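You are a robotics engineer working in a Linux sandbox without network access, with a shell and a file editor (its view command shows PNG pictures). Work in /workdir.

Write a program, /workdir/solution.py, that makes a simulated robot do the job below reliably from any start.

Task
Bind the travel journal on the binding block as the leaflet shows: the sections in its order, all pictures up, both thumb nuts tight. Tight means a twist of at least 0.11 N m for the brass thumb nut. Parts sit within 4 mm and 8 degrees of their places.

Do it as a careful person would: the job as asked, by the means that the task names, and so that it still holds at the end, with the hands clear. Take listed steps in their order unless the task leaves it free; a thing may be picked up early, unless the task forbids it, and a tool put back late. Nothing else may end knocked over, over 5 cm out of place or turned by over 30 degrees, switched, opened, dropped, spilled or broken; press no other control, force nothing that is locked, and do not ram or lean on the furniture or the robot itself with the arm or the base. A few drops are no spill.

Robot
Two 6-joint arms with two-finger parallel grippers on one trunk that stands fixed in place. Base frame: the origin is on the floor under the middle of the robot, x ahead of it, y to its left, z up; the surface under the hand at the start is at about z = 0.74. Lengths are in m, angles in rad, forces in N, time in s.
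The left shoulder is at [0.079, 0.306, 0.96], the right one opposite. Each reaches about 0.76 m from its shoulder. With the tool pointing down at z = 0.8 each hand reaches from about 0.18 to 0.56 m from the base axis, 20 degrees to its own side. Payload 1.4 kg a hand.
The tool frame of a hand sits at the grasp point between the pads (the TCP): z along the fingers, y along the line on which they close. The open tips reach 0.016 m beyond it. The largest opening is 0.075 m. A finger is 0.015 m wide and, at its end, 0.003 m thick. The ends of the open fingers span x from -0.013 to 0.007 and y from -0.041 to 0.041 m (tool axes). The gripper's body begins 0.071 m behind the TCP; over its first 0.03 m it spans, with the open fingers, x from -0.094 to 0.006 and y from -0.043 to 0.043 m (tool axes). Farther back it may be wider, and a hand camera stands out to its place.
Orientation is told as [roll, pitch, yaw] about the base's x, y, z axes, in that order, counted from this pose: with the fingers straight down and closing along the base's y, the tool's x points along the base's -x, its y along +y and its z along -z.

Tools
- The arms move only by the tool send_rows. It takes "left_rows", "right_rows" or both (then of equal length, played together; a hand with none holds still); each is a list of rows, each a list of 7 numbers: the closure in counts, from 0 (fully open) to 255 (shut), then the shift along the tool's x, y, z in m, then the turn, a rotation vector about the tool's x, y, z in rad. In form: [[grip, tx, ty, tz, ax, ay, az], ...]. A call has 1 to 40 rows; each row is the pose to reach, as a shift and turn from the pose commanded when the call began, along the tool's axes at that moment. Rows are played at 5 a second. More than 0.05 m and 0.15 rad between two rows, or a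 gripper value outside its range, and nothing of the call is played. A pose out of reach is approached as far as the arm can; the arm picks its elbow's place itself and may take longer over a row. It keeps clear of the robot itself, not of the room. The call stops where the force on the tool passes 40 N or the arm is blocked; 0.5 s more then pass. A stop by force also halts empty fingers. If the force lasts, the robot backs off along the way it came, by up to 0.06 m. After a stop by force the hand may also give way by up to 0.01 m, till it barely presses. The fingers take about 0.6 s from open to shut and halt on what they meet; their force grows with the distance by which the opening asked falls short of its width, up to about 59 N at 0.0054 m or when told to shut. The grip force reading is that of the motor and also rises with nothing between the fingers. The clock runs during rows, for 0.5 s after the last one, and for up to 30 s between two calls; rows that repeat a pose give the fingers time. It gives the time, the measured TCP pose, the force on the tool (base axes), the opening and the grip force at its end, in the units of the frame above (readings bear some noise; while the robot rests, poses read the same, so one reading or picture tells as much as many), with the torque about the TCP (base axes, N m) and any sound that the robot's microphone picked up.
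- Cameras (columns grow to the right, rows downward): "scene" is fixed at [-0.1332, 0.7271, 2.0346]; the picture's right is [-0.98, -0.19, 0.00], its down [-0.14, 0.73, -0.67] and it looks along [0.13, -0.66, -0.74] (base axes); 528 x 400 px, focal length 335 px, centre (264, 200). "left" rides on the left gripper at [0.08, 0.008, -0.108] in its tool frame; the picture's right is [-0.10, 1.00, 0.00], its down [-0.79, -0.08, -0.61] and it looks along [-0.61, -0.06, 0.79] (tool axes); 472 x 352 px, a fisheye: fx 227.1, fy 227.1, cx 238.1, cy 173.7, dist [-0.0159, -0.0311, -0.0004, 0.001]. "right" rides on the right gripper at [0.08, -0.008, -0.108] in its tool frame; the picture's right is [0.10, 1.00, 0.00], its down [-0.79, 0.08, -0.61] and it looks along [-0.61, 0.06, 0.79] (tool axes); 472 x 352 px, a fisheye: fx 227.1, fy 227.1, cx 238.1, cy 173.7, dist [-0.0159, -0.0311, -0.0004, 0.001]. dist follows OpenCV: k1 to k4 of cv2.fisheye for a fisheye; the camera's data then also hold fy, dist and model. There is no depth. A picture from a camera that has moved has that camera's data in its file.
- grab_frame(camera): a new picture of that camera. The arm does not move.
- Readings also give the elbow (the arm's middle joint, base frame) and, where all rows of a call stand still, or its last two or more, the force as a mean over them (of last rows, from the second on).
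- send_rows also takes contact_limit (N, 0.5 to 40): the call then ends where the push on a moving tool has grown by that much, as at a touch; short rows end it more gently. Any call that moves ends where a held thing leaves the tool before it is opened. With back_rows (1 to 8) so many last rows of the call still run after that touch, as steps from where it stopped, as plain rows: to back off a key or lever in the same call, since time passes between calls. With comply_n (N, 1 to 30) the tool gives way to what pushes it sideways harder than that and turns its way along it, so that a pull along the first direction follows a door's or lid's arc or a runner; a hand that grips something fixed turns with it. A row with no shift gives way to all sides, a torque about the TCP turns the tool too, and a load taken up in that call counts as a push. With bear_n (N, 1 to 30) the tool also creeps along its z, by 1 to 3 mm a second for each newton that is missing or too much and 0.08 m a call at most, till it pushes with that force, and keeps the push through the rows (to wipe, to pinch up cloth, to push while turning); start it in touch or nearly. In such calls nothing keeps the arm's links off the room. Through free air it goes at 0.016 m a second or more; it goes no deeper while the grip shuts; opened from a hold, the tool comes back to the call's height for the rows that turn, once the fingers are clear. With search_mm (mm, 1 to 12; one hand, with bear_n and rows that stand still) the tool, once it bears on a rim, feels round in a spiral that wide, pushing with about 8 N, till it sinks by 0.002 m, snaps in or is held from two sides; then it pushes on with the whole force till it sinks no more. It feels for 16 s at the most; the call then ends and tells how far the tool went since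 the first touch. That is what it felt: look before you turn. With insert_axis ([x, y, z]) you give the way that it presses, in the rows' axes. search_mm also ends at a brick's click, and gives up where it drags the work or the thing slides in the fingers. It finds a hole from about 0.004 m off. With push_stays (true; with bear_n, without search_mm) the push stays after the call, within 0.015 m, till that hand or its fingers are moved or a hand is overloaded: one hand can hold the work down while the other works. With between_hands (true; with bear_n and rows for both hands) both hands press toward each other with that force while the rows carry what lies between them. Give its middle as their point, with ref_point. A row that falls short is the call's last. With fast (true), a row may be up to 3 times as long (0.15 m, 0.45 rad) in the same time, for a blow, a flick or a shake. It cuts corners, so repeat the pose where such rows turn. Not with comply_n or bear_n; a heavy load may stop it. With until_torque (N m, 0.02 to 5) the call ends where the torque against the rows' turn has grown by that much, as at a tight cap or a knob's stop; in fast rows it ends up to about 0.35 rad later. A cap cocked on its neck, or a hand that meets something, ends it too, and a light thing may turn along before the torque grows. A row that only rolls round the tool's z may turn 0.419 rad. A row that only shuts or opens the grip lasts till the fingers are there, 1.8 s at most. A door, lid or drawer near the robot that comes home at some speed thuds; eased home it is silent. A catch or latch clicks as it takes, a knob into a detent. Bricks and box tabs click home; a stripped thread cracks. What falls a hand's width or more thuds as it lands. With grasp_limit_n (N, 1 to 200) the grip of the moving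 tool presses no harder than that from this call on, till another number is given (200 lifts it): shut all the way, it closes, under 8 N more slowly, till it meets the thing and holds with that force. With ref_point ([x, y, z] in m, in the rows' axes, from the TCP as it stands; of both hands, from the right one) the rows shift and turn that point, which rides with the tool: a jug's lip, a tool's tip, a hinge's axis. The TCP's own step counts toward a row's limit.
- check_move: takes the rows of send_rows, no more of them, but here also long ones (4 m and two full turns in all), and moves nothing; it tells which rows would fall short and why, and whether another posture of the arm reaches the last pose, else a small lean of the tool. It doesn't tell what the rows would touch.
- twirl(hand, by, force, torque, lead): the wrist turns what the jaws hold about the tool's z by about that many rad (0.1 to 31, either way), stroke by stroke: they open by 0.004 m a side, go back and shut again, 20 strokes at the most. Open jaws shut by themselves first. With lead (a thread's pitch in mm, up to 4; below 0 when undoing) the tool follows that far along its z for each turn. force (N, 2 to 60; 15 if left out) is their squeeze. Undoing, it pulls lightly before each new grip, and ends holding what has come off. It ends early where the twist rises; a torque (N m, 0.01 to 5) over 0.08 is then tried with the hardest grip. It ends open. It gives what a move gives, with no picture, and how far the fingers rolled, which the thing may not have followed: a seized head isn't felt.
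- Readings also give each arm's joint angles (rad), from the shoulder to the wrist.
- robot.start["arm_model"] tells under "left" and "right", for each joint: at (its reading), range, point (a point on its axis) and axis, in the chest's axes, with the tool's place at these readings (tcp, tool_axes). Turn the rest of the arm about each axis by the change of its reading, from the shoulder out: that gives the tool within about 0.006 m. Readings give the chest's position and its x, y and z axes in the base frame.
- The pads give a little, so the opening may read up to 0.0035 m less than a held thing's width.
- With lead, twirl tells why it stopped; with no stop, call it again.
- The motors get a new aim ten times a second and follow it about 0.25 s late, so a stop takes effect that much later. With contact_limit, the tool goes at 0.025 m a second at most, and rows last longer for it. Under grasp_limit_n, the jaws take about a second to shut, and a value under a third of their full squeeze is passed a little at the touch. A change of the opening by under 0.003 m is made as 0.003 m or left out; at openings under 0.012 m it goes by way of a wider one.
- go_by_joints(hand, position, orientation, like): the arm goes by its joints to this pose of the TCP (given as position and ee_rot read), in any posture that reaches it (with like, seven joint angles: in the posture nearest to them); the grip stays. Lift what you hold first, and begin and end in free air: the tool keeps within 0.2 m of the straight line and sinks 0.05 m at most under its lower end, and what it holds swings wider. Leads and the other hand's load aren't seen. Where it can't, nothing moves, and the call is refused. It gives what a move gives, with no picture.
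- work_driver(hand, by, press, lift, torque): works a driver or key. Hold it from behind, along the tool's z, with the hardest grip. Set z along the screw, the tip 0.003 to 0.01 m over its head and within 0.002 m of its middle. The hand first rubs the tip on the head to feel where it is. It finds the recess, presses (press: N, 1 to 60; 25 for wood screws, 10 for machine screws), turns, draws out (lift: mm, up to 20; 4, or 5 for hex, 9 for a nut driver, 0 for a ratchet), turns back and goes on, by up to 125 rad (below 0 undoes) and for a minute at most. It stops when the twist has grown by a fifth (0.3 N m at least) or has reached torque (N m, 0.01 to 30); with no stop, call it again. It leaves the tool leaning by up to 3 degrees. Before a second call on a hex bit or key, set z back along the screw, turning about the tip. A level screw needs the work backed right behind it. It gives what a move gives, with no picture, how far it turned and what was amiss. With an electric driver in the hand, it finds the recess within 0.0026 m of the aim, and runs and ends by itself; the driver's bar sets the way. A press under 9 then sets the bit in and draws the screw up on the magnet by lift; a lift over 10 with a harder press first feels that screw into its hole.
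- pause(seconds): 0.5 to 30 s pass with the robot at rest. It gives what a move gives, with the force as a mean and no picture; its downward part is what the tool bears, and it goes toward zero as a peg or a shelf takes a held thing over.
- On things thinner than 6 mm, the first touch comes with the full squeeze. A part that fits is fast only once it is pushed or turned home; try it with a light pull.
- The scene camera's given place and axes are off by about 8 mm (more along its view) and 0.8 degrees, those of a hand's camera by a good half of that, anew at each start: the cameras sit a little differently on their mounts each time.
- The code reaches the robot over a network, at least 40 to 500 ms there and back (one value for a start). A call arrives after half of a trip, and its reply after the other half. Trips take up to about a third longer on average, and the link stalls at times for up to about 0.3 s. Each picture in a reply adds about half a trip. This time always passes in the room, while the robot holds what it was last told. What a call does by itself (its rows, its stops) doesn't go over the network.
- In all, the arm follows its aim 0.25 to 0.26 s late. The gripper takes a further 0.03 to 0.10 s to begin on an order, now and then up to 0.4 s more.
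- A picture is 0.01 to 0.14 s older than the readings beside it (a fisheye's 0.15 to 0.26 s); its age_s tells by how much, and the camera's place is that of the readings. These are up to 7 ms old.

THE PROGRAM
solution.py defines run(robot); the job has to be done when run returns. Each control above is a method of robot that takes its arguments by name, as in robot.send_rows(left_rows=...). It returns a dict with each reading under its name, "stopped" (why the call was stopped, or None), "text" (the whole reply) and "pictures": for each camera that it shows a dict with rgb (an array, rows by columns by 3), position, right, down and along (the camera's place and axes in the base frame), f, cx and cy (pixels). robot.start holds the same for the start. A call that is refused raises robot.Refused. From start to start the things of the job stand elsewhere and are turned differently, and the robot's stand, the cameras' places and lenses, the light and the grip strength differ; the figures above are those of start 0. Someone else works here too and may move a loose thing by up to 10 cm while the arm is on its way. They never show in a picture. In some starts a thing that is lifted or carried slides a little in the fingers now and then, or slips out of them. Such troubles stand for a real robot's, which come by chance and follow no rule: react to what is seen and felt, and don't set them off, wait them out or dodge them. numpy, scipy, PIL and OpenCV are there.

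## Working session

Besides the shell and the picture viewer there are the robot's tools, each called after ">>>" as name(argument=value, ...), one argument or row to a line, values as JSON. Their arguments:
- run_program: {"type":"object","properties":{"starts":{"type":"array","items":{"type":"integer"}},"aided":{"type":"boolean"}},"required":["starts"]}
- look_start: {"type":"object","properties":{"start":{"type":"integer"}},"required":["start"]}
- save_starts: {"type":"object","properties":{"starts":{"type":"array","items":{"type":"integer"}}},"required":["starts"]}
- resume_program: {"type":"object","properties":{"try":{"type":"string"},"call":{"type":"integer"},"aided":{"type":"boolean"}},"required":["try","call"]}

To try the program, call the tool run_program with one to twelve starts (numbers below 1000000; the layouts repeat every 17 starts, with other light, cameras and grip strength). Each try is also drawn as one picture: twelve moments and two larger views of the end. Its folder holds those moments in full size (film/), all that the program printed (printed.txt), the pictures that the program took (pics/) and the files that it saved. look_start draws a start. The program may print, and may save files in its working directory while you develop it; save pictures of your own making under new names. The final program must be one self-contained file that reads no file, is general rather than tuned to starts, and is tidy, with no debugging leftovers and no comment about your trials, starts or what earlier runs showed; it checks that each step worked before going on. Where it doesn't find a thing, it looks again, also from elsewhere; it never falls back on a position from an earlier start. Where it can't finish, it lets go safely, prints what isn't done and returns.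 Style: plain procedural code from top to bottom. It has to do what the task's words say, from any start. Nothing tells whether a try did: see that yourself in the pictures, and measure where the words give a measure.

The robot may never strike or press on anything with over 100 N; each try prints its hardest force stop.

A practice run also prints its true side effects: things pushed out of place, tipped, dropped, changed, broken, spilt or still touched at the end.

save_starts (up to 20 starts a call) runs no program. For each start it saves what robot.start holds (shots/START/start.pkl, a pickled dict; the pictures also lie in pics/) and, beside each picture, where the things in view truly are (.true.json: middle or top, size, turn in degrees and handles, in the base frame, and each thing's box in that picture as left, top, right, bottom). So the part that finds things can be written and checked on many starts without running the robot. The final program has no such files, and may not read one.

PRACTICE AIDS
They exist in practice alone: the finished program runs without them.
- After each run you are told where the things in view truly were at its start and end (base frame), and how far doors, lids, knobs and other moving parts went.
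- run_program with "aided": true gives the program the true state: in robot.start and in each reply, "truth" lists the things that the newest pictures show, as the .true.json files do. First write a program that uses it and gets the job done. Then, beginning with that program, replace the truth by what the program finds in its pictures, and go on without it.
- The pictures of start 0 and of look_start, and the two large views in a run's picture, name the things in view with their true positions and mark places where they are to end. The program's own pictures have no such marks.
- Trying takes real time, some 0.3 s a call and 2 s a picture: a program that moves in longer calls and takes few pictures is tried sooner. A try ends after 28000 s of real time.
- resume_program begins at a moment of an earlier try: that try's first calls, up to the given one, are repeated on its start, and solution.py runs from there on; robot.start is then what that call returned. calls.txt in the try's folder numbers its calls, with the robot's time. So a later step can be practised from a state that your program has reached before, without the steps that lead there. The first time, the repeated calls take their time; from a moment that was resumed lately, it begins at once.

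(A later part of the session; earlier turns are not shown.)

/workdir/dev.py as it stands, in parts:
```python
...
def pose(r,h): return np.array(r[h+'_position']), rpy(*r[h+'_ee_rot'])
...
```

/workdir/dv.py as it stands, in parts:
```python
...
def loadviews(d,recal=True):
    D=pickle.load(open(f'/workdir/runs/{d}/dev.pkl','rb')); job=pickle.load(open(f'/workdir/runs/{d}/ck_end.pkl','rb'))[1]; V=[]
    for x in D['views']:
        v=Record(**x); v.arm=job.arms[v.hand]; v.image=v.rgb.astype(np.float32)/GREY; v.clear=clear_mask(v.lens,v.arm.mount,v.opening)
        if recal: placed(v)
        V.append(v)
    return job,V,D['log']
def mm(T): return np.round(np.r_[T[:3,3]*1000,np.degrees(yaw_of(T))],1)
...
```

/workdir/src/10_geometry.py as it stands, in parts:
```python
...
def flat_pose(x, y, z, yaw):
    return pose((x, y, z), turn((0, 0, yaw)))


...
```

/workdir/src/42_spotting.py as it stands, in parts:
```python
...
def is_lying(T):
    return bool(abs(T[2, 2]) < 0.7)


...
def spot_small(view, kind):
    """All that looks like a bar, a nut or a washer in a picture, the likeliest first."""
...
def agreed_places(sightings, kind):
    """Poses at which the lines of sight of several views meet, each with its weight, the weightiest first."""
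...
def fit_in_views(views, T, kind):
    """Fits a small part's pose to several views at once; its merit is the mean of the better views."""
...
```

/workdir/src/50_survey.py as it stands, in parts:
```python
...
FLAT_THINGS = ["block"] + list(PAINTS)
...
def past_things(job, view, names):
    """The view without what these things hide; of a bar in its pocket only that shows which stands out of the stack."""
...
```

```bash
cd /workdir && sed -n 1,140p src/40_models.py && sed -n 1,130p src/55_grasps.py
```

```text
# ---------------------------------------------------------------- what the things look like

TABLE_Z, REST_Z, BLOCK_Z = 0.74, 0.754, 0.77
SECTION_PAINTS = {"purple": (150, 97, 180), "yellow": (250, 202, 46), "teal": (53, 161, 152), "red": (232, 66, 54),
                  "green": (94, 156, 58), "pink": (262, 182, 199), "blue": (66, 98, 179), "orange": (264, 155, 66)}
PAINTS = dict(SECTION_PAINTS, back=(66, 58, 53), front=(148, 82, 42))
LIKE = {name: like_paint(np.array(colour), spread=0.08) for name, colour in PAINTS.items()}
MATT_PAINTS = dict(PAINTS, pink=(255, 143, 160), orange=(255, 127, 32))
LIKE_NEAR = {name: like_paint(np.array(colour), 0.3, 1.6, 0.08, (0, 45, 70)) if name in SECTION_PAINTS else
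             like_paint(np.array(colour), 0.45, 1.6, 0.08, (0, 45, 70, 95, 120)) for name, colour in MATT_PAINTS.items()}
LIKE_WOOD = like_paint(np.array((225, 172, 113)), 0.62, 1.4, 0.07)
LIKE_PAPER = like_paint(np.array((250, 236, 205)), 0.7, 1.4, 0.12)

# A plate is a section or a cover. Its frame lies in the middle of its top, x from the holes to the free end.
PLATE_HALF = np.array([0.085, 0.0279])
HOLES = np.array([(-0.073, 0.018, 0), (-0.073, -0.018, 0)])
NEAR_SIGHT = 0.16  # within this distance the paper in a section's side shows apart from its paint
PICTURES = dict({name: (-0.0225, 0.0783, -0.0203, 0.0203) for name in SECTION_PAINTS}, front=(0.0377, 0.0725, -0.024, 0.024))


def thickness(name):
    return 0.004 if name in SECTION_PAINTS else 0.0035


def box_edges(u0, u1, v0, v1, z, sense, like, sigma=0.35, trim=0.002):
    """The four sides of a level rectangle; sense is 1 where like() rates its inside and -1 its outside."""
    return [line_edge((u0 + trim, v0, z), (u1 - trim, v0, z), (0, -sense, 0), like, sigma=sigma),
            line_edge((u0 + trim, v1, z), (u1 - trim, v1, z), (0, sense, 0), like, sigma=sigma),
            line_edge((u0, v0 + trim, z), (u0, v1 - trim, z), (-sense, 0, 0), like, sigma=sigma),
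            line_edge((u1, v0 + trim, z), (u1, v1 - trim, z), (sense, 0, 0), like, sigma=sigma)]


def plate_outline(name, holes=True):
    like, (length, width) = LIKE_NEAR[name], PLATE_HALF

    def outline(eye):
        edges = box_edges(-length, length, -width, width, 0, 1, like)
        for edge in edges:
            facing = (eye - edge.points[0]) @ edge.outward[0] / max(eye[2], 0.01)
            if facing > 0:
                edge.sigma = 0.35 + min(1.5 * facing, 1.0)
                if name == "back":
                    edge.points[:, 2] = -0.003
                elif name != "front":
                    blurred = np.linalg.norm(eye - edge.points, axis=1) > NEAR_SIGHT * facing / np.hypot(1, facing)
                    edge.points[:, 2] = np.where(blurred, -0.003 * (edge.points[:, 0] > -0.05), -0.0005)
        if holes:
            edges += [arc_edge(hole, 0.0033, np.arange(8) * np.pi / 4, -1, like, 0.5) for hole in HOLES]
        if name in PICTURES:
            edges += box_edges(*PICTURES[name], 0, -1, like)
        return edges
    return outline


def plate_marks(name):
    points = patch(-0.081, 0.081, -0.024, 0.024)
    marks = [(LIKE[name], border(-0.092, 0.092, -0.036, 0.036), -0.7)]
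    if name in PICTURES:
        u0, u1, _, v1 = PICTURES[name]
        printed = (points[:, 0] > u0 - 0.002) & (points[:, 0] < u1 + 0.002) & (np.abs(points[:, 1]) < v1 + 0.002)
        marks.append((LIKE[name], points[printed][::2], -0.4))
        points = points[~printed]
    return [(LIKE[name], points, 1.0)] + marks


# The block's frame is that of a plate's underside when the plate lies in its place.
BLOCK_HALF, BLOCK_BASE = np.array([0.102, 0.05]), -0.012
POCKET = pose((-0.073, 0, -0.004))
POCKET_HALF = np.array([0.0099, 0.028])
SWATCHES = np.array([(-0.0801 + 0.02405 * k, -0.0407, BLOCK_BASE + 0.0004) for k in range(8)])


def facing(edges, eye, least):
    """Those edges whose outer side the eye is on."""
    return [e for e in edges if (eye - e.points[0]) @ e.outward[0] > least]


def block_outline(bare):
    def outline(eye):
        length, width = BLOCK_HALF
        rim = box_edges(-length, length, -width, width, BLOCK_BASE - 0.0005, 1, like_brighter)[1:]
        edges = [e for e in rim if not facing([e], eye, 0.004)]
        for u, v, z in SWATCHES:
            edges += box_edges(u - 0.0068, u + 0.0068, v - 0.0058, v + 0.0058, z, -1, like_brighter, 0.4)
        if bare:
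            (u, _, _), (du, dv) = POCKET[:3, 3], POCKET_HALF
            edges += facing(box_edges(u - du, u + du, -dv, dv, 0, -1, like_brighter, 0.3), eye, 0.004)
            edges += facing(box_edges(-0.09, 0, -0.03, 0.03, 0, 1, like_brighter, 0.3)[2:3], eye, 0.02)
        return edges
    return outline


def block_marks():
    digits = SWATCHES - (0.012, 0, 0)
    return [(LIKE_WOOD, patch(-0.096, 0.096, -0.022, 0.044, 0.011), 1.0), (LIKE_WOOD, SWATCHES, -0.3),
            (LIKE_PAPER, np.vstack([digits + (0, v, 0) for v in (-0.004, 0.004)]), 0.4),
            (LIKE_WOOD, border(-0.115, 0.115, -0.063, 0.063), -0.8)]


# The bar's frame lies in the middle of its underside, a nut's and a washer's in their middle; z is the bore.
BAR_HALF, BAR_THICKNESS, BAR_CENTRE = np.array([0.009, 0.027]), 0.004, 0.014
POST_Y, POST_RADIUS, POST_TOP, POST_FLAT = 0.018, 0.0027, 0.06, 0.0012
NUT_RADIUS, NUT_HEIGHT = 0.0073, 0.013
WASHER_RADIUS, WASHER_HEIGHT = 0.009, 0.005
RING_SIZE = {"nut": (NUT_RADIUS, NUT_HEIGHT / 2), "washer": (WASHER_RADIUS, WASHER_HEIGHT / 2)}


def box_corners(low, high):
    return np.array([(x, y, z) for x in (low[0], high[0]) for y in (low[1], high[1]) for z in (low[2], high[2])])


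def rod_edges(centre, radius, z0, z1, eye, like, sigma=0.35):
    """The two sides of an upright rod as the eye sees them."""
    across = np.cross(UP, unit((eye - centre) * (1, 1, 0)))
    return [line_edge(centre + s * radius * across + z0 * UP, centre + s * radius * across + z1 * UP, s * across,
                      like, 0.003, sigma) for s in (1, -1)]


def arc_toward(eye, count, span):
    return np.arctan2(eye[1], eye[0]) + np.linspace(-span, span, count)


def post_edges(eye, lowest):
    edges = []
    for y in (POST_Y, -POST_Y):
        foot, tip = np.array([0, y, 0]), np.array([0, y, POST_TOP])
        across = unit(np.cross(UP, eye - tip))
        tip = tip + 0.7 * POST_FLAT * np.cross(UP, across) * np.sign(eye[2] - POST_TOP)
        edges += rod_edges(foot, POST_RADIUS, lowest, POST_TOP - 0.005, eye, like_brass)
        edges.append(line_edge(tip - 0.0007 * across, tip + 0.0007 * across, np.cross(eye - tip, across), like_any))
    return edges


def behind_base(eye, point):
    crossing = point + (eye - point) * (point[2] - BAR_THICKNESS / 2) / (point[2] - eye[2])
    return (np.abs(crossing[:2]) < BAR_HALF).all()




# ---------------------------------------------------------------- choosing a grasp

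PAD_POINT = np.array([-0.001, 0, 0.0105])
GRIP_FORCE = {"plate": 25, "bar": 45, "washer": 15, "nut": 15}


def grasp(point, yaw, tilt, roll, width, cost=0.0, lowest=None, spare=0.013):
    """A tool pose in an upright frame with the pads' ends round a point; the higher fingertip may be set to a height."""
    R = hand_turn(yaw, tilt, roll)
    T = pose(point - R @ PAD_POINT, R)
    if lowest is not None:
        tips = [apply(T, [(0.005, y, TIP_DEPTH), (-0.0058, y, TIP_DEPTH)])[:, 2].min() for y in (width / 2, -width / 2)]
        T = shifted(T, UP * (lowest - max(tips)))
    return Record(T=T, point=np.array(point, float), width=width, gap=min(width + spare, FULL_OPENING), cost=cost, tilt=tilt)


def plate_grasps(name):
    """Grasps across the plate's width, by its long edges; the shallow ones are for a plate on a flat top."""
    grasps = []
    for yaw in (0, np.pi):
        for u in (-0.073, -0.033, -0.018, 0, 0.018, 0.033, 0.073):
            for tilt in np.radians((-33, -24, -12, 0, 12, 24, 33, 39)):
                cost = abs(u + 0.015) * 8 + 0.6 * abs(tilt) + (0.7 if yaw else 0) + (abs(u) > 0.05)
                grasps.append(grasp((u, 0, 0), yaw, tilt, 0, 2 * PLATE_HALF[1], cost + 3 + 3 * abs(tilt), 0.0005 - thickness(name)))
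                for roll in np.radians((0, -3, 3, -6, 6, -9, 9, -12, 12)):
                    lowest = -thickness(name) - 0.002 - 0.002 * abs(np.sin(tilt)) + 0.01 * abs(roll)
                    grasps.append(grasp((u, 0, 0), yaw, tilt, roll, 2 * PLATE_HALF[1], cost + 9 * abs(roll), lowest))
    return grasps


def bar_grasps():
    """Grasps across both posts of the standing bar, or by one of them."""
    tilts = np.radians(np.arange(-32, 57, 8))
    both = [grasp((0, 0, 0.04), yaw, tilt, roll, 2 * (POST_Y + POST_RADIUS), abs(tilt - 0.15) + 9 * abs(roll), spare=0.018)
            for yaw in (0, np.pi) for tilt in tilts for roll in (0, -0.08, 0.08)]
    return both + [grasp((0, y, 0.04), yaw, tilt, 0, 2 * POST_RADIUS, 2 + abs(tilt), spare=0.016)
                   for y in (POST_Y, -POST_Y) for yaw in np.arange(12) * np.pi / 6 for tilt in tilts]


def ring_grasps(radius, lowest):
    """Grasps across a standing nut or washer."""
    return [grasp((0, 0, 0), yaw, tilt, roll, 2 * radius, 1.5 * abs(tilt) + 9 * abs(roll), lowest)
            for yaw in np.arange(24) * np.pi / 12 for tilt in np.radians((-20, -10, 0, 10, 20, 30, 37, 43, 48))
            for roll in ((0, -0.15, 0.15) if tilt > 0.6 else (0,))]


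def lying_grasps(name, T):
    """Grasps along the level y axis of a small part that lies on its side; round one post or a ring, they may roll far."""
    slight, rolls = (0, -0.07, 0.07), np.radians((0, -10, 10, -20, 20, -30, 30))
    if name == "bar":
        holds = [((0, 0, 0.028), 2 * (POST_Y + POST_RADIUS), 0, slight), ((0, 0, BAR_THICKNESS / 2), 2 * BAR_HALF[1], 0.3, slight)]
        holds += [((0, y, 0.028), 2 * POST_RADIUS, 2, rolls) for y in (POST_Y, -POST_Y)]
    else:
        holds = [((0, 0, 0), 2 * RING_SIZE[kind_of(name)][0], 0, rolls[:5])]
    grasps = []
    for point, width, cost, rolls in holds:
        on_posts = point[2] > BAR_THICKNESS
        for side, tilt, roll in product((np.pi / 2, -np.pi / 2), np.radians(np.arange(-35, 51, 5)), rolls):
            g = grasp(apply(T, point), np.arctan2(T[1, 1], T[0, 1]) + side, tilt, roll, width, cost + 4 * abs(roll))
            fingers = hand_points(g.gap)[:2 * len(FINGER_HULL)]
            lowest = apply(T, point)[2] - (0.0048 if name == "bar" else 0.0065)
            g.T, g.point = inverse(T) @ shifted(g.T, UP * (lowest - apply(g.T, fingers)[:, 2].min())), np.array(point, float)
            at_base = (np.abs(apply(g.T, fingers)[:, ::2] - (0, BAR_THICKNESS / 2)) < (BAR_HALF[0] + 0.004, 0.007)).all(1).any()
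            if apply(inverse(g.T), point)[2] < TIP_DEPTH - 0.002 and not (on_posts and at_base):
                grasps.append(g)
    return grasps


def grasps_for(name, T):
    kind = kind_of(name)
    if kind == "plate":
        return plate_grasps(name)
    if is_lying(T):
        return lying_grasps(name, T)
    if kind == "washer":
        on_peg = abs(T[2, 3] - PEG_Z - WASHER_HEIGHT / 2) < 0.001
        return ring_grasps(WASHER_RADIUS, -0.0045 if on_peg else 0.0003 - WASHER_HEIGHT / 2)
    return bar_grasps() if kind == "bar" else ring_grasps(NUT_RADIUS, -0.0045)


def strain(arm, poses, rise, gap=FULL_OPENING):
    """What it costs the arm to be at these poses and a little above them; infinite where it cannot."""
    joints, room = room_at(arm, np.array([shifted(poses, UP * z) for z in (0, rise)]), gap)
    room, bend = room.min(0), joints[..., 2].min(0) - JOINT_LOW[2]
    across = np.maximum(-SIDE[arm.hand] * joints[0, ..., 0] - 0.85, 0)
    grounded = (poses[..., 2, :3] @ BODY_CORNERS.T).min(-1) + poses[..., 2, 3] < TABLE_Z + 0.008
    return np.where((room < 0) | grounded, np.inf, 0.6 * np.exp(-np.abs(bend) / 0.25) + 0.5 * np.exp(-np.abs(room) / 0.1) + 12 * across)


def doubts(job, name, T, grasps):
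    """What speaks against each grasp: that it failed before, or that the hand comes low over unknown things."""
    poses = T @ np.array([g.T for g in grasps])
    costs = np.zeros(len(grasps))
    for failed in job.failed_grasps:
        near = np.linalg.norm(poses[:, :3, 3] - failed[:3, 3], axis=1) < 0.012
        costs += 1.5 * near * (np.abs(poses[:, :3, 1] @ failed[:3, 1]) > 0.85) * (poses[:, :3, 2] @ failed[:3, 2] > 0.97)
    if name not in PAINTS and T[2, 3] < table_height(T, kind_of(name)) + 0.003:
        points = apply(poses, hand_points(grasps[0].gap))
        local, corners = apply(inverse(T), points), corners_of(name)
        own = ((local > corners.min(0) - 0.003) & (local < corners.max(0) + 0.003)).all(-1)
        costs += np.minimum(0.1 * ((points[..., 2] < TABLE_Z + 0.021) & ~own & ~is_bare(job, points)).sum(1), 1.5)
    return costs


def arrival_costs(arm, grasps, goals, rise):
    """What it costs the arm to be at each goal with each grasp."""
    poses = np.array([goal.T for goal in goals]) @ np.array([[g.T] for g in grasps])
    slants = np.array([[max(abs(g.tilt) - 0.3, 0)] for g in grasps]) * [goal.slant_cost for goal in goals]
    return strain(arm, poses, rise) + slants + [goal.cost for goal in goals]


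def plan_move(job, name, T, grasps, goals, rise, arms=None):
    """The cheapest arm, grasp and goal that take a thing from pose T (None if it is held) to one of the goals, or None."""
    if not goals or not grasps:
        return None
    arms = arms or list(job.arms.values())
    holds = np.array([g.T for g in grasps])
    own_costs = np.array([g.cost for g in grasps]) + (0 if T is None else doubts(job, name, T, grasps))
    costs = np.full((len(arms), len(grasps), len(goals)), np.inf)
    for k, arm in enumerate(arms):
        first = own_costs + (0 if T is None else strain(arm, T @ holds, 0.015))
        able = np.flatnonzero(np.isfinite(first))
        if len(able):
            costs[k, able] = first[able, None] + arrival_costs(arm, [grasps[i] for i in able], goals, rise)
    boxes, fitting, tests = obstacles(job, [name]), {}, 0
    first_boxes = obstacles(job) if name == "bar" else boxes
    for index in np.argsort(costs, axis=None)[:np.isfinite(costs).sum()]:
        k, i, j = np.unravel_index(index, costs.shape)
```

```bash
cd /workdir && cat dv.py t61.py sv.py && cat harness.py
```

```text
import glob,pickle,sys
for f in sorted(glob.glob('/workdir/src/*.py')): exec(compile(open(f).read(),f,'exec'))
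np.set_printoptions(linewidth=220,suppress=True,precision=2)
def nominal(h):
    R=Rotation.from_rotvec([-0.4967,-0.5476,1.6012] if h=='left' else [-0.5334,-0.4838,1.4155]).as_matrix()
    return pose((0.08,0.008*SIDE[h],-0.108),R)
def oldviews(d):
    log=pickle.load(open(f'/workdir/runs/{d}/log.pkl','rb')); last=log[0][2]; V=[]; prev={h:None for h in HANDS}; cmd={}
    for n,k,r in log:
        if r and 'left_position' in r: last=r
        if n=='cmd': cmd[k['h']]=pose(k['p'],k['R'])
        if n=='grab_frame':
            h=k['camera']; pic=r['pictures'][h]; Tt=read_pose(last,h)
            V.append(Record(hand=h,rgb=pic['rgb'],image=pic['rgb'].astype(np.float32)/110,lens=make_lens(pic),opening=last[h+'_opening'],tool=Tt,q=joints_for(h,Tt),qc=joints_for(h,cmd[h]),reply=last))
    M={}
    for h in HANDS:
        w=[v for v in V if v.hand==h and v.tool[2,3]>1.1 and v.opening>0.07]
        if w: M[h],s=find_mount(w[0],nominal(h),w[0].opening); print(d,h,difference(M[h],nominal(h))*1e3,round(s,2))
        else: M[h]=nominal(h)
    for v in V: v.mount=M[v.hand]; v.T=v.tool@v.mount; v.clear=clear_mask(v.lens,v.mount,v.opening)
    return V
def draw(view,items,sc=3,box=None,mask=True):
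    rgb=view.rgb.copy()
    if mask: rgb[...,2]=np.where(view.clear>0,rgb[...,2],np.maximum(rgb[...,2],110))
    im=cv2.resize(rgb[...,::-1],None,fx=sc,fy=sc,interpolation=cv2.INTER_CUBIC)
    for uv,col in items:
        for u in np.reshape(uv,(-1,2)): cv2.circle(im,tuple(np.round(((u+0.5)*sc-0.5)*16).astype(int).tolist()),16,col,-1,cv2.LINE_AA,shift=4)
    if box is not None: x,y,w,h=[int(b*sc) for b in box]; im=im[max(y,0):y+h,max(x,0):x+w]
    return np.ascontiguousarray(im[::-1,::-1])
def fitpts(view,f):
    if not f.count: return []
    return [(f.found.pixels[f.good],(0,255,0)),(f.found.pixels[~f.good],(0,0,255))]
def sheet(ims,out,cols):
    H=max(i.shape[0] for i in ims); W=max(i.shape[1] for i in ims)
    ims=[cv2.copyMakeBorder(i,0,H-i.shape[0]+2,0,W-i.shape[1]+2,0) for i in ims]
    while len(ims)%cols: ims.append(np.zeros_like(ims[0]))
    cv2.imwrite(out,np.vstack([np.hstack(ims[i:i+cols]) for i in range(0,len(ims),cols)]))
COLS=[(200,0,0),(0,140,0),(0,0,220),(160,0,160),(0,140,200),(120,120,0),(0,0,0),(120,120,120)]
def plot(series,w=300,h=260,title='',line=True):
    im=np.full((h,w,3),255,np.uint8); X=np.concatenate([s[0] for s in series]); Y=np.concatenate([s[1] for s in series])
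    x0,x1,y0,y1=X.min(),X.max()+1e-9,Y.min(),Y.max()+1e-9
    f=lambda x,y:(int(30+(x-x0)/(x1-x0)*(w-36)),int(h-16-(y-y0)/(y1-y0)*(h-30)))
    def ticks(a,b):
        s=10**np.floor(np.log10((b-a)/2.5)); s*=[1,2,5][int(np.searchsorted([2,5],(b-a)/2.5/s))]; return np.arange(np.ceil(a/s),b/s)*s
    for t in ticks(x0,x1): cv2.line(im,f(t,y0),f(t,y1),(220,220,220)); cv2.putText(im,f'{t:g}',(f(t,y0)[0]-8,h-3),0,0.35,(0,0,0))
    for t in ticks(y0,y1): cv2.line(im,f(x0,t),f(x1,t),(220,220,220)); cv2.putText(im,f'{t:g}',(1,f(x0,t)[1]+3),0,0.35,(0,0,0))
    for k,(x,y) in enumerate(series):
        P=[f(a,b) for a,b in zip(x,y)]
        if line: cv2.polylines(im,[np.array(P)],False,COLS[k%8],1,cv2.LINE_AA)
        for p in P: cv2.circle(im,p,1+(not line),COLS[k%8],-1)
    cv2.putText(im,title,(34,11),0,0.4,(0,0,0)); return im
def rect(view,P,z,u0,u1,v0,v1,res=0.00025,grid=10):
    U,W=np.meshgrid(np.arange(u0,u1,res)+res/2,np.arange(v1,v0,-res)-res/2); uv=project(view,apply(P,np.stack([U,W,U*0+z],-1)))
    im=cv2.remap(view.rgb,uv.astype(np.float32),None,cv2.INTER_CUBIC)[...,::-1].copy(); ov=im.copy()
    for x in range(int(np.ceil(u0*1000/grid))*grid,int(u1*1000)+1,grid):
        c=int(round((x/1000-u0)/res)); cv2.line(ov,(c,0),(c,9999),(255,255,255) if x else (0,255,255))
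        if x%(2*grid)==0: cv2.putText(im,str(x),(c+2,10),0,0.4,(255,255,255));cv2.putText(ov,str(x),(c+2,10),0,0.4,(255,255,255))
    for y in range(int(np.ceil(v0*1000/grid))*grid,int(v1*1000)+1,grid):
        c=int(round((v1-y/1000)/res)); cv2.line(ov,(0,c),(9999,c),(255,255,255) if y else (0,255,255))
        if y%(2*grid)==0: cv2.putText(im,str(y),(2,c-2),0,0.4,(255,255,255));cv2.putText(ov,str(y),(2,c-2),0,0.4,(255,255,255))
    return cv2.addWeighted(im,0.7,ov,0.3,0)
NAMES={'black':'back','brown':'front','binding':'block'}
def truth_poses(T):
    out={}
    for t in T:
        if 'yaw' not in t: continue
        n=t['name'].split()[0]; n=NAMES.get(n,n)
        if 'section' in t['name'] or 'cover' in t['name']: out[n]=flat_pose(*t['centre'][:2],t['centre'][2]+0.002,np.radians(t['yaw']))
        elif n=='block': out[n]=flat_pose(*t['centre'][:2],0.77,np.radians(t['yaw']))
    return out
def quiet(f,*a):
    import io,contextlib
    with contextlib.redirect_stdout(io.StringIO()): return f(*a)

# ---- dev harness
import os,time,traceback
class Spy:
    def __init__(s,robot,n=0): s.r=robot; s.start=robot.start; s.Refused=robot.Refused; s.n=n; s.last=robot.start; s.t=robot.start.get('time',0); s.truth=robot.start.get('truth'); s.log=[]; s.views=[]; s.tag=''
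    def __getattr__(s,n):
        f=getattr(s.r,n)
        def g(**k):
            s.n+=1
            r=f(**k); s.t=r.get('time',s.t); s.truth=r.get('truth',s.truth)
            if 'left_position' in r: s.last=r
            s.log.append((s.n,n,k,{a:b for a,b in r.items() if a not in('pictures','truth')}))
            if r.get('stopped'): print(f'   [call {s.n} {n} stopped: {r["stopped"]}]')
            return r
        return g
_look=look
def look(job,arm):
    v=_look(job,arm); r=job.robot
    r.views.append(dict(n=r.n,tag=sys._getframe(1).f_code.co_name+':'+r.tag,hand=arm.hand,q=v.q,T=v.T.copy(),rgb=np.round(v.image*GREY).astype(np.uint8),opening=arm.opening,mount=arm.mount,lens=arm.lens,truth=r.truth,held=None if arm.held is None else (arm.held.name,arm.held.T.copy()),things={k:t.T.copy() for k,t in job.things.items()}))
    return v
def checkpoint(job,name):
    r=job.robot; job.robot=None
    pickle.dump((r.n,job),open(f'ck_{name}.pkl','wb')); job.robot=r; print(f'## checkpoint {name} call {r.n} t={r.t}')
def restore(robot,path):
    n,job=pickle.load(open(path,'rb')); job.robot=Spy(robot,n); return job
def finish(job):
    r=job.robot; pickle.dump(dict(views=r.views,log=r.log),open('dev.pkl','wb')); checkpoint(job,'end')
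def loadviews(d,recal=True):
    D=pickle.load(open(f'/workdir/runs/{d}/dev.pkl','rb')); job=pickle.load(open(f'/workdir/runs/{d}/ck_end.pkl','rb'))[1]; V=[]
    for x in D['views']:
        v=Record(**x); v.arm=job.arms[v.hand]; v.image=v.rgb.astype(np.float32)/GREY; v.clear=clear_mask(v.lens,v.arm.mount,v.opening)
        if recal: placed(v)
        V.append(v)
    return job,V,D['log']
def mm(T): return np.round(np.r_[T[:3,3]*1000,np.degrees(yaw_of(T))],1)
def show(V,out='v/a.png',cols=3,sc=1.2):
    ims=[]
    for v in V:
        im=cv2.resize(np.ascontiguousarray(v.rgb[::-1,::-1,::-1]),None,fx=sc,fy=sc,interpolation=cv2.INTER_CUBIC)
        cv2.putText(im,f'{v.n} {v.hand[0]} {v.tag}',(3,14),0,0.45,(0,255,255),1); ims.append(im)
    sheet(ims,out,cols)
def all_truth(job):
    out=[]
    for T in [job.robot.start.get('truth')]+[v['truth'] for v in job.robot.views]:
        for t in T or []:
            if 'centre' in t and not any(o['name']==t['name'] and np.linalg.norm(np.subtract(o['centre'],t['centre']))<0.004 for o in out): out.append(t)
    return out
def report(job):
    T=truth_poses(all_truth(job))
    print('errors',job.errors[:15]*1e3,job.errors[15:]*1e3,len(job.sightings))
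    for n in FLAT_THINGS:
        print(n,(mm(job.things[n].T)-mm(T[n])) if n in job.things and n in T else 'MISSING' if n not in job.things else 'notruth',end='; ')
    print()
def recal(job,V):
    V=[v for v in V if v.tag[:5]!='learn' and 'hand' not in v.tag]
    for it in range(2):
        job.sightings=[]
        for v in V:
            for n in FLAT_THINGS:
                t=job.things[n]; f=fit_outline(placed(v),t.T,outline_of(n),CLOSE*2,(5,3,2.5,2))
                if f.support>0.65 and f.seen>0.45 and distance(v.T,t.T)<0.3: note_sighting(job,v,f,t)
        calibrate(job,3)
    for v in V: placed(v)
def truth_shift(job):
    T=truth_poses(job.truth); return np.r_[np.median([job.things[n].T[:2,3]-T[n][:2,3] for n in T if n in job.things],0),0]
def zoom(v,p,half=0.02,size=240,items=(),gamma=1):
    c=project(v,p); r=half*v.lens.f/np.linalg.norm(np.subtract(p,v.T[:3,3])); k=size/(2*r)
    A=np.array([[-k,0,size/2+k*c[0]],[0,-k,size/2+k*c[1]]]); im=cv2.warpAffine((255*(v.rgb[...,::-1]/255.)**gamma).astype(np.uint8),A,(size,size),flags=cv2.INTER_CUBIC)
    for uv,col in items:
        for u in np.reshape(uv,(-1,2)): cv2.circle(im,tuple(np.round((A@np.r_[u,1])*16).astype(int).tolist()),14,col,-1,cv2.LINE_AA,shift=4)
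    return im
def read_pose(reply, hand):
    return pose(reply[hand + "_position"], Rotation.from_euler("xyz", reply[hand + "_ee_rot"]).as_matrix() @ TOOL_DOWN)
from dv import *
# zoomed views of given calls around the true place of a thing: t61.py RUN word half n1 n2 ...
d,word,half=sys.argv[1],sys.argv[2],float(sys.argv[3]); job,V,log=loadviews(d,False); ims=[]
for n in map(int,sys.argv[4:]):
    v=[v for v in V if v.n==n][0]
    if ',' in word: c=np.array(eval(word))
    else:
        ts=[t for t in v.truth if word in t['name']]; tool=tool_at(v.arm,v.q)
        print(n,[(t['centre'],t.get('tilt')) for t in ts], 'held',None if v.held is None else np.round((tool@v.held[1])[:3,3]*1e3,1))
        c=np.array(min(ts,key=lambda t:np.linalg.norm(np.subtract(t['centre'],apply(tool,PAD_POINT))))['centre']) if ts else apply(tool,PAD_POINT)
    im=zoom(v,c,half,300,gamma=0.7); cv2.putText(im,f'{n} {v.tag}'[:34],(3,14),0,0.45,(0,255,255),1); ims.append(im)
sheet(ims,'v/a.png',4)
# sv.py RUN n1 n2 ... [c=cols] [s=scale]: show views by call number
from dv import *
job,V,log=loadviews(sys.argv[1],False); a=sys.argv[2:]
o={x.split('=')[0]:float(x.split('=')[1]) for x in a if '=' in x}; ns=[int(x) for x in a if '=' not in x]
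show([min(V,key=lambda v:abs(v.n-n)) for n in ns],cols=int(o.get('c',3)),sc=o.get('s',1.0))

# ================================================================ development harness (not part of the final program)
import pickle, sys, time, traceback, os
np.set_printoptions(linewidth=220, suppress=True, precision=2)
RESUME = None
STOP_AFTER = None
TR = Record(file=None, depth=0, robot=None)


class Spy:
    def __init__(s, robot, n=0):
        s.r = robot; s.start = robot.start; s.Refused = robot.Refused; s.n = n; s.t = robot.start.get('time', 0)
        s.truth = robot.start.get('truth'); s.log = []; s.views = []; s.tag = ''; s.last = robot.start

    def __getattr__(s, n):
        f = getattr(s.r, n)

        def g(**k):
            s.n += 1
            try:
                r = f(**k)
            except s.Refused as e:
                say(f'[REFUSED {n}: {e}]'); raise
            s.t = r.get('time', s.t); s.truth = r.get('truth', s.truth)
            if 'left_position' in r: s.last = r
            s.log.append((s.n, n, k, {a: b for a, b in r.items() if a not in ('pictures', 'truth')}))
            if r.get('stopped'): say(f'[STOPPED {n}: {r["stopped"]}]')
            for line in r.get('text', '').splitlines():
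                if 'sound' in line.lower() or 'heard' in line.lower(): say('[SOUND ' + line + ']')
            return r
        return g


def say(text):
    TR.file.write(f'{TR.robot.n:4d} {TR.robot.t:6.0f} ' + ' ' * TR.depth + text + '\n'); TR.file.flush()


def brief(x):
    if x is None or isinstance(x, (bool, np.bool_, str, int)): return str(x)
    if isinstance(x, (float, np.floating)): return f'{x:.4g}'
    if isinstance(x, np.ndarray) and x.shape == (4, 4):
        return '<%.1f %.1f %.1f y%.1f l%.1f>' % (*(x[:3, 3] * 1e3), np.degrees(yaw_of(x)), np.degrees(np.arccos(np.clip(abs(x[2, 2]), 0, 1))))
    if isinstance(x, np.ndarray): return str(np.round(x * 1e3, 1)) if x.size < 7 else '.'
    if isinstance(x, Record):
        d = vars(x)
        if 'robot' in d: return ''
        if 'hand' in d and 'image' not in d: return x.hand[0].upper()
        if 'grasp' in d and 'goal' in d:
            g = x.grasp; R = g.T[:3, :3]
            return f"{x.arm.hand[0].upper()} c{x.cost:.1f} p{brief(g.point)} t{np.degrees(g.tilt):.0f} r{np.degrees(np.arcsin(R[2,1])):.0f} y{np.degrees(np.arctan2(-R[0,1],R[1,1])):.0f}" + (' via' + brief(x.goal.T) if x.goal.floor else '')
        if 'support' in d: return f"fit s{x.support:.2f} v{x.seen:.2f} m{d.get('merit', 0):.2f} {brief(x.T)}"
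        if 'low' in d and 'tilt' in d: return f"{x.arm.hand[0].upper()} t{np.degrees(x.tilt):.0f} {x.low:.2f}..{x.high:.2f}"
        if 'first' in d: return f"{x.arm.hand[0].upper()} {brief(x.first)} {brief(x.last)}"
        if 'contact' in d: return f"c{brief(x.contact)} d{brief(x.direction)} l{x.length:.3f}"
        return ''
    if isinstance(x, (tuple, list)): return '(' + ','.join(brief(y) for y in x) + ')' if len(x) < 5 else '.'
    return ''


def traced(name, nest, args=True, when=None):
    f = globals()[name]

    def g(*a, **k):
        caller = sys._getframe(1).f_code.co_name
        if when and caller not in when: return f(*a, **k)
        head = name + ' ' + (' '.join(filter(None, (brief(x) for x in a))) if args else '')
        if nest: say(head); TR.depth += 1
        t0 = time.process_time()
        try:
            r = f(*a, **k)
        except RuntimeError as e:
            if not getattr(e, 'said', 0): say(f'!! {name}: {e}'); e.said = 1
            raise
        finally:
            TR.depth -= nest
        dt = time.process_time() - t0
        if not nest: say(head + ' -> ' + brief(r) + (f' ({dt:.0f}s cpu)' if dt > 3 else ''))
        elif r is not None: say(' ' + name + ' -> ' + brief(r))
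        return r
    globals()[name] = g


for _n in 'survey feel_nut set_bar stand_bar_on_block lay_plate put_washer put_nut square_stack tighten pick put_down slide inspect_small inspect_plate find_block free_hands bar_is_seated plate_is_down clear_away'.split():
    if _n in globals(): traced(_n, 1, _n != 'put_down')
for _n in 'see see_held too_high rub_in feel_floor plan_slide plan_hook plan_strokes grip_nut likely_places'.split():
    if _n in globals(): traced(_n, 0, _n in ('see', 'likely_places'))
traced('plan_move', 0, False); traced('settle', 0, False); traced('swing', 0, False); traced("look_at_block", 0, False)
traced('fit_outline', 0, False, ("block_in", "plate_is_down", 'grip_nut', 'see', 'inspect_plate'))
traced('fit_small', 0, False, ('see', 'bar_is_seated', 'thread_ring', 'tighten', 'inspect_small'))
_set_grip = set_grip


def set_grip(job, arm, gap, *a, **k):
    _set_grip(job, arm, gap, *a, **k)
    if gap == 0: say(f'shut -> {arm.opening * 1e3:.1f}')


DROP = {}
DROPPED = {}
_pick = pick


def pick(job, name, plan):
    ok = _pick(job, name, plan)
    DROPPED[name] = DROPPED.get(name, 0) + ok
    if ok and DROPPED[name] in DROP.get(kind_of(name), ()):
        arm, chance = plan.arm, np.random.default_rng(int(job.robot.t * 10))
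        lift(job, arm, chance.uniform(0.001, 0.025))
        arm.gap = min(plan.grasp.width + 0.008, FULL_OPENING)
        try:
            move(job, arm, within_reach(arm, shifted(tool_of(arm), np.r_[chance.normal(size=2) * 0.01, 0.05])), speed=0.12)
        except RuntimeError:
            set_grip(job, arm, arm.gap, rows=4)
        say('## forced drop of ' + name)
        raise RuntimeError('forced drop')
    return ok


_look = look


def look(job, arm):
    v = _look(job, arm); r = job.robot
    r.views.append(dict(n=r.n, tag=sys._getframe(1).f_code.co_name + ':' + r.tag, hand=arm.hand, q=v.q, T=v.T.copy(),
                        rgb=np.round(v.image * GREY).astype(np.uint8), opening=arm.opening, mount=arm.mount, lens=arm.lens, truth=r.truth,
                        held=None if arm.held is None else (arm.held.name, arm.held.T.copy()), things={k: t.T.copy() for k, t in job.things.items()}))
    return v


def checkpoint(job, name):
    r = job.robot; job.robot = None
    pickle.dump((r.n, job), open(f'ck_{name}.pkl', 'wb')); job.robot = r
    say(f'## checkpoint {name}')


_persist = persist
STEP = Record(k=0)


def persist(job, step, *arguments):
    TR.job = job
    job.robot.tag = arguments[0] if arguments else ''
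    if RESUME and STEP.k <= RESUME[1]:
        if STEP.k == RESUME[1]:
            n, old = pickle.load(open(f'/workdir/runs/{RESUME[0]}/ck_{RESUME[1]}.pkl', 'rb'))
            old.robot = job.robot; old.robot.n = n; vars(job).update(vars(old))
        elif STEP.k == 0:
            job.order = pickle.load(open(f'/workdir/runs/{RESUME[0]}/ck_0.pkl', 'rb'))[1].order
        STEP.k += 1
        return
    if STOP_AFTER is not None and STEP.k > STOP_AFTER: return
    _persist(job, step, *arguments)
    checkpoint(job, STEP.k); STEP.k += 1


_run = run


def run(robot):
    TR.file = open('trace.txt', 'w'); TR.robot = Spy(robot); STEP.k = 0; TR.depth = 0; DROPPED.clear()
    try:
        _run(TR.robot)
    except Exception:
        say(traceback.format_exc()); print(traceback.format_exc()[-600:])
    finally:
        pickle.dump(dict(views=TR.robot.views, log=TR.robot.log), open('dev.pkl', 'wb')); checkpoint(TR.job, 'end')
        text = open('trace.txt').read()
        print(f'calls {TR.robot.n} t {TR.robot.t:.0f} pictures {len(TR.robot.views)} mishaps {text.count("!!")}')
```

```bash
cd /workdir && cat > t64.py <<'EOF'
from dv import *
job,V,log=loadviews('035_start51',False)
for v in V:
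    if 438<=v.n<=503:
        ts=[t for t in v.truth if 'washer' in t['name']]
        print(v.n,v.hand[0],v.tag,np.round(v.T[:3,3]*1e3),[(np.round(np.array(t['centre'])*1e3).tolist(),t.get('tilt'),t.get('yaw')) for t in ts if t['centre'][2]<0.755])
EOF
python t64.py; sed -n 140,232p src/40_models.py
```

```text
441 r look_at:first washer [332.  37. 892.] [([451.0, -49.0, 748.0], 90, -32.0)]
443 r look_at:first washer [ 397. -157.  913.] [([451.0, -49.0, 748.0], 90, -32.0)]
445 r look_at:first washer [ 383. -107.  938.] [([451.0, -49.0, 748.0], 90, -32.0)]
448 l pick:first washer [336.  -9. 843.] [([451.0, -49.0, 748.0], 90, -32.0)]
451 r look_at:first washer [341. -34. 906.] [([451.0, -49.0, 748.0], 90, -32.0)]
453 r look_at:first washer [ 438. -126.  947.] [([451.0, -49.0, 748.0], 90, -32.0)]
455 r look_at:first washer [ 360. -116.  904.] [([451.0, -49.0, 748.0], 90, -32.0)]
459 l pick:first washer [509. -32. 900.] [([451.0, -49.0, 748.0], 90, -32.0)]
463 r look_at:first washer [371. -40. 930.] [([451.0, -49.0, 748.0], 90, -32.0)]
465 r look_at:first washer [ 437. -125.  960.] [([451.0, -49.0, 748.0], 90, -32.0)]
467 r look_at:first washer [ 361. -118.  913.] [([451.0, -49.0, 748.0], 90, -32.0)]
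470 l pick:first washer [400.  58. 852.] [([451.0, -49.0, 748.0], 90, -32.0)]
482 r look_at:first washer [372. -40. 928.] [([448.0, -51.0, 748.0], 90, -60.0)]
485 r look_at:first washer [ 375. -167.  913.] [([448.0, -51.0, 748.0], 90, -60.0)]
487 r look_at:first washer [ 327. -138.  914.] [([448.0, -51.0, 748.0], 90, -60.0)]
489 r look_at:first washer [ 326. -139.  981.] [([448.0, -51.0, 748.0], 90, -60.0)]
492 l look_at:first washer [278. -43. 981.] [([448.0, -51.0, 748.0], 90, -60.0)]
495 r look_at:first washer [ 294. -110.  981.] [([448.0, -51.0, 748.0], 90, -60.0)]
497 r look_at:first washer [ 236. -148.  979.] [([448.0, -51.0, 748.0], 90, -60.0)]
499 r look_at:first washer [337. -40. 893.] [([448.0, -51.0, 748.0], 90, -60.0)]
501 r look_at:first washer [ 429. -129.  965.] [([448.0, -51.0, 748.0], 90, -60.0)]
503 r look_at:first washer [293. -73. 912.] [([448.0, -51.0, 748.0], 90, -60.0)]

def bar_outline(eye):
    edges = [edge for edge in post_edges(eye, 0.012) if eye[2] > 0 or not behind_base(eye, edge.points.mean(0))]
    face, back = (BAR_THICKNESS, 0) if eye[2] > 0 else (0, BAR_THICKNESS)
    for edge in box_edges(-BAR_HALF[0], BAR_HALF[0], -BAR_HALF[1], BAR_HALF[1], face, 1, like_shiny, trim=0.0025):
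        steep = (eye - edge.points[0]) @ edge.outward[0] / abs(eye[2])
        if steep > 0:
            edge.points[:, 2] = back if steep > 1.2 else 0.7 * face + 0.3 * back
            edge.sigma = 0.35 + min(steep, 0.6)
        edges.append(edge)
    return edges


def nut_outline(eye):
    end = np.copysign(NUT_HEIGHT / 2, eye[2])
    edges = rod_edges(np.zeros(3), NUT_RADIUS, -0.005, 0.005, eye, like_brass, 0.5)
    edges.append(arc_edge((0, 0, end), NUT_RADIUS, arc_toward(-eye, 13, 1.35), 1, like_brass))
    edges.append(arc_edge((0, 0, -end), NUT_RADIUS, arc_toward(eye, 9, 1.35), 1, like_brass, 0.7))
    if abs(unit(eye)[2]) > 0.5:
        edges.append(arc_edge((0, 0, end), 0.0028, np.arange(10) * np.pi / 5, -1, like_brighter))
    return edges


def washer_outline(eye):
    face, steep = np.copysign(WASHER_HEIGHT / 2, eye[2]) * UP, abs(unit(eye)[2])
    hole = [arc_edge(face, 0.0034, arc_toward(-eye, 9, 1.9), -1, like_brighter)] if steep > 0.3 else []
    if steep > 0.45:
        return hole + [arc_edge(face, WASHER_RADIUS, arc_toward(-eye, 24, 3.01), 1, like_any)]
    return (hole + rod_edges(np.zeros(3), WASHER_RADIUS, -0.0015, 0.0015, eye, like_any)
            + [arc_edge(side * face, WASHER_RADIUS, arc_toward(-side * eye, 11, 1.2), 1, like_any) for side in (1, -1)])


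def kind_of(name):
    return "plate" if name in PAINTS else name.split()[-1]


def outline_of(name):
    if name in PAINTS:
        return plate_outline(name)
    return {"block": block_outline(True), "bar": bar_outline, "nut": nut_outline, "washer": washer_outline}[kind_of(name)]


def boxes_of(name):
    """Boxes, each as its lowest and highest corner, that hold a thing."""
    if name in PAINTS:
        return [(np.r_[-PLATE_HALF, -thickness(name)], np.r_[PLATE_HALF, 0])]
    if name == "block":
        return [(np.r_[-BLOCK_HALF, TABLE_Z - BLOCK_Z], np.r_[BLOCK_HALF, BLOCK_BASE]),
                ((-0.09, -0.034, BLOCK_BASE), (-0.057, 0.034, 0)), ((-0.057, -0.022, BLOCK_BASE), (0.087, 0.022, 0))]
    if name == "bar":
        return [(np.r_[-BAR_HALF, 0], np.r_[BAR_HALF, BAR_THICKNESS])] + [
            ((-POST_RADIUS, y - POST_RADIUS, 0), (POST_RADIUS, y + POST_RADIUS, POST_TOP)) for y in (POST_Y, -POST_Y)]
    half = np.array(RING_SIZE[kind_of(name)])[[0, 0, 1]]
    return [(-half, half)]


def corners_of(name):
    return np.vstack([box_corners(*box) for box in boxes_of(name)])


def paint_misses(colour):
    """How unlike each paint a colour is, allowing for more or less light and for sheen."""
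    gains, sheens = [a.reshape(-1, 1) for a in np.meshgrid(np.geomspace(0.55, 1.7, 40), np.arange(-30, 61, 5))]
    odd = (np.log(gains[:, 0]) / 0.2) ** 2 + (sheens[:, 0] / 15) ** 2
    return {name: ((((np.clip(gains * paint + sheens, 0, 255) - colour) / (4 + 0.025 * colour)) ** 2).sum(1) + odd).min()
            for name, paint in PAINTS.items()}


def colour_at(view, points):
    """The middle colour at those points that the view shows, or None."""
    pixels = project(view, points)
    shown = sample(view.clear, pixels) > 0.99
    return np.median(sample(view.image, pixels)[shown], 0) * GREY if shown.sum() >= 4 else None


def has_paint(view, T, name):
    colour = colour_at(view, apply(T, plate_marks(name)[0][1]))
    misses = paint_misses(colour) if colour is not None else None
    return misses is not None and misses[name] < min(misses.values()) + 3


def spot_flat(view, name, z, spread):
    """Looks all over a picture for the block or a plate that lies at about this height."""
    plan = from_above(view, z + (BLOCK_BASE / 2 if name == "block" else 0), 0.0025)
    marks, fits = block_marks() if name == "block" else plate_marks(name), []
    yaws, count, slips = np.arange(48) * np.pi / 24, 2, [(0, 0, 0)]
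    if name == "back":  # it looks alike from both ends, and much like its own shadow
        yaws, count, slips = yaws[:24], 3, patch(-0.015, 0.015, -0.012, 0.012, 0.013)
    for T in match_pattern(plan, marks, yaws, count):
        T[2, 3] = z
        fits += [fit_outline(view, T @ pose(slip), outline_of(name), spread, (10, 7, 5, 3, 2, 2)) for slip in slips]
    fits = [fit for fit in fits if fit.support > 0.6 and fit.seen > 0.55 and (name == "block" or has_paint(view, fit.T, name))]
    return max(fits, key=worth, default=None)
```

```bash
cd /workdir && cat > t64.py <<'EOF'
from dv import *
job,V,log=loadviews('035_start51',False)
B={v.n:v for v in V}
def stance(views,T,kind):
    guesses=[pose(T[:3,3])]+[flat_pose(*T[:3,3],yaw)@LYING_RING for yaw in np.arange(0,np.pi,np.pi/8)]
    return [fit_in_views(views,g,kind) for g in guesses]
for ns in [(441,443),(451,453),(453,455),(451,455),(463,465),(463,467),(482,485),(485,487),(499,501),(501,503)]:
    S=[]
    for n in ns:
        v=B[n]; F=spot_small(past_things(job,v,FLAT_THINGS),'washer')
        f=max(F,key=lambda f:f.merit-2*np.linalg.norm(f.T[:3,3]-(.451,-.049,.748))); S.append((v,f))
    p=agreed_places(S,'washer')[0]; t0=time.time()
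    O=sorted(stance([v for v,_ in S],p.T,'washer'),key=lambda o:-o.merit)
    ax=lambda T:round(float(np.degrees(np.arctan2(T[1,2],T[0,2]))%180)) if is_lying(T) else 'flat'
    print(ns,[(ax(f.T),round(float(f.merit),2)) for _,f in S],mm(p.T)[:3],(p.misses*1e3).round(1),'->',[(ax(o.T),round(float(o.merit),2)) for o in O[:3]],mm(O[0].T)[:3],'%.1fs'%(time.time()-t0))
EOF
python t64.py
```

```text
(441, 443) [(50, 0.88), (58, 0.82)] [450.5 -49.7 749. ] [2.4 0. ] -> [(55, 0.85), (57, 0.85), (57, 0.85)] [450.8 -50.6 750.8] 0.4s
(451, 453) [(59, 0.95), (58, 0.72)] [450.9 -49.4 750. ] [0.  0.3] -> [(63, 0.83), (57, 0.82), (58, 0.82)] [451.3 -48.7 750.6] 0.4s
(453, 455) [(58, 0.72), (59, 0.84)] [450.4 -49.7 749. ] [1.1 0. ] -> [(58, 0.76), (74, 0.76), (58, 0.76)] [450.9 -49.1 748.6] 0.4s
(451, 455) [(59, 0.95), (59, 0.84)] [451.6 -49.5 749. ] [0. 1.] -> [(58, 0.86), (58, 0.85), (63, 0.79)] [450.3 -49.8 750.3] 0.4s
(463, 465) [(61, 0.74), (53, 0.87)] [452.4 -49.7 752. ] [0.7 0. ] -> [(58, 0.9), (59, 0.87), (59, 0.87)] [452.9 -48.8 752.1] 0.4s
(463, 467) [(61, 0.74), (59, 0.89)] [450.7 -49.6 750. ] [1.9 0. ] -> [(59, 0.88), (59, 0.88), (59, 0.88)] [450.8 -50.  752.6] 0.4s
(482, 485) [('flat', 0.7), ('flat', 0.55)] [449.7 -55.  742.5] [ 0.  78.7] -> [('flat', 0.41), (33, 0.41), (58, 0.37)] [449.6 -54.7 743.3] 0.3s
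(485, 487) [('flat', 0.55), (33, 0.68)] [448.  -50.1 749. ] [72.8  0. ] -> [(32, 0.52), (35, 0.51), (29, 0.51)] [448.2 -50.2 748.8] 0.4s
(499, 501) [(29, 0.9), (31, 0.86)] [448.4 -51.2 749. ] [0.  1.6] -> [(29, 0.82), (29, 0.82), (28, 0.79)] [448.8 -50.7 749.3] 0.4s
(501, 503) [(31, 0.86), (103, 0.5)] [449.2 -49.6 749. ] [0.  2.7] -> [(29, 0.8), (28, 0.78), (28, 0.77)] [449.7 -50.  749.1] 0.4s
```

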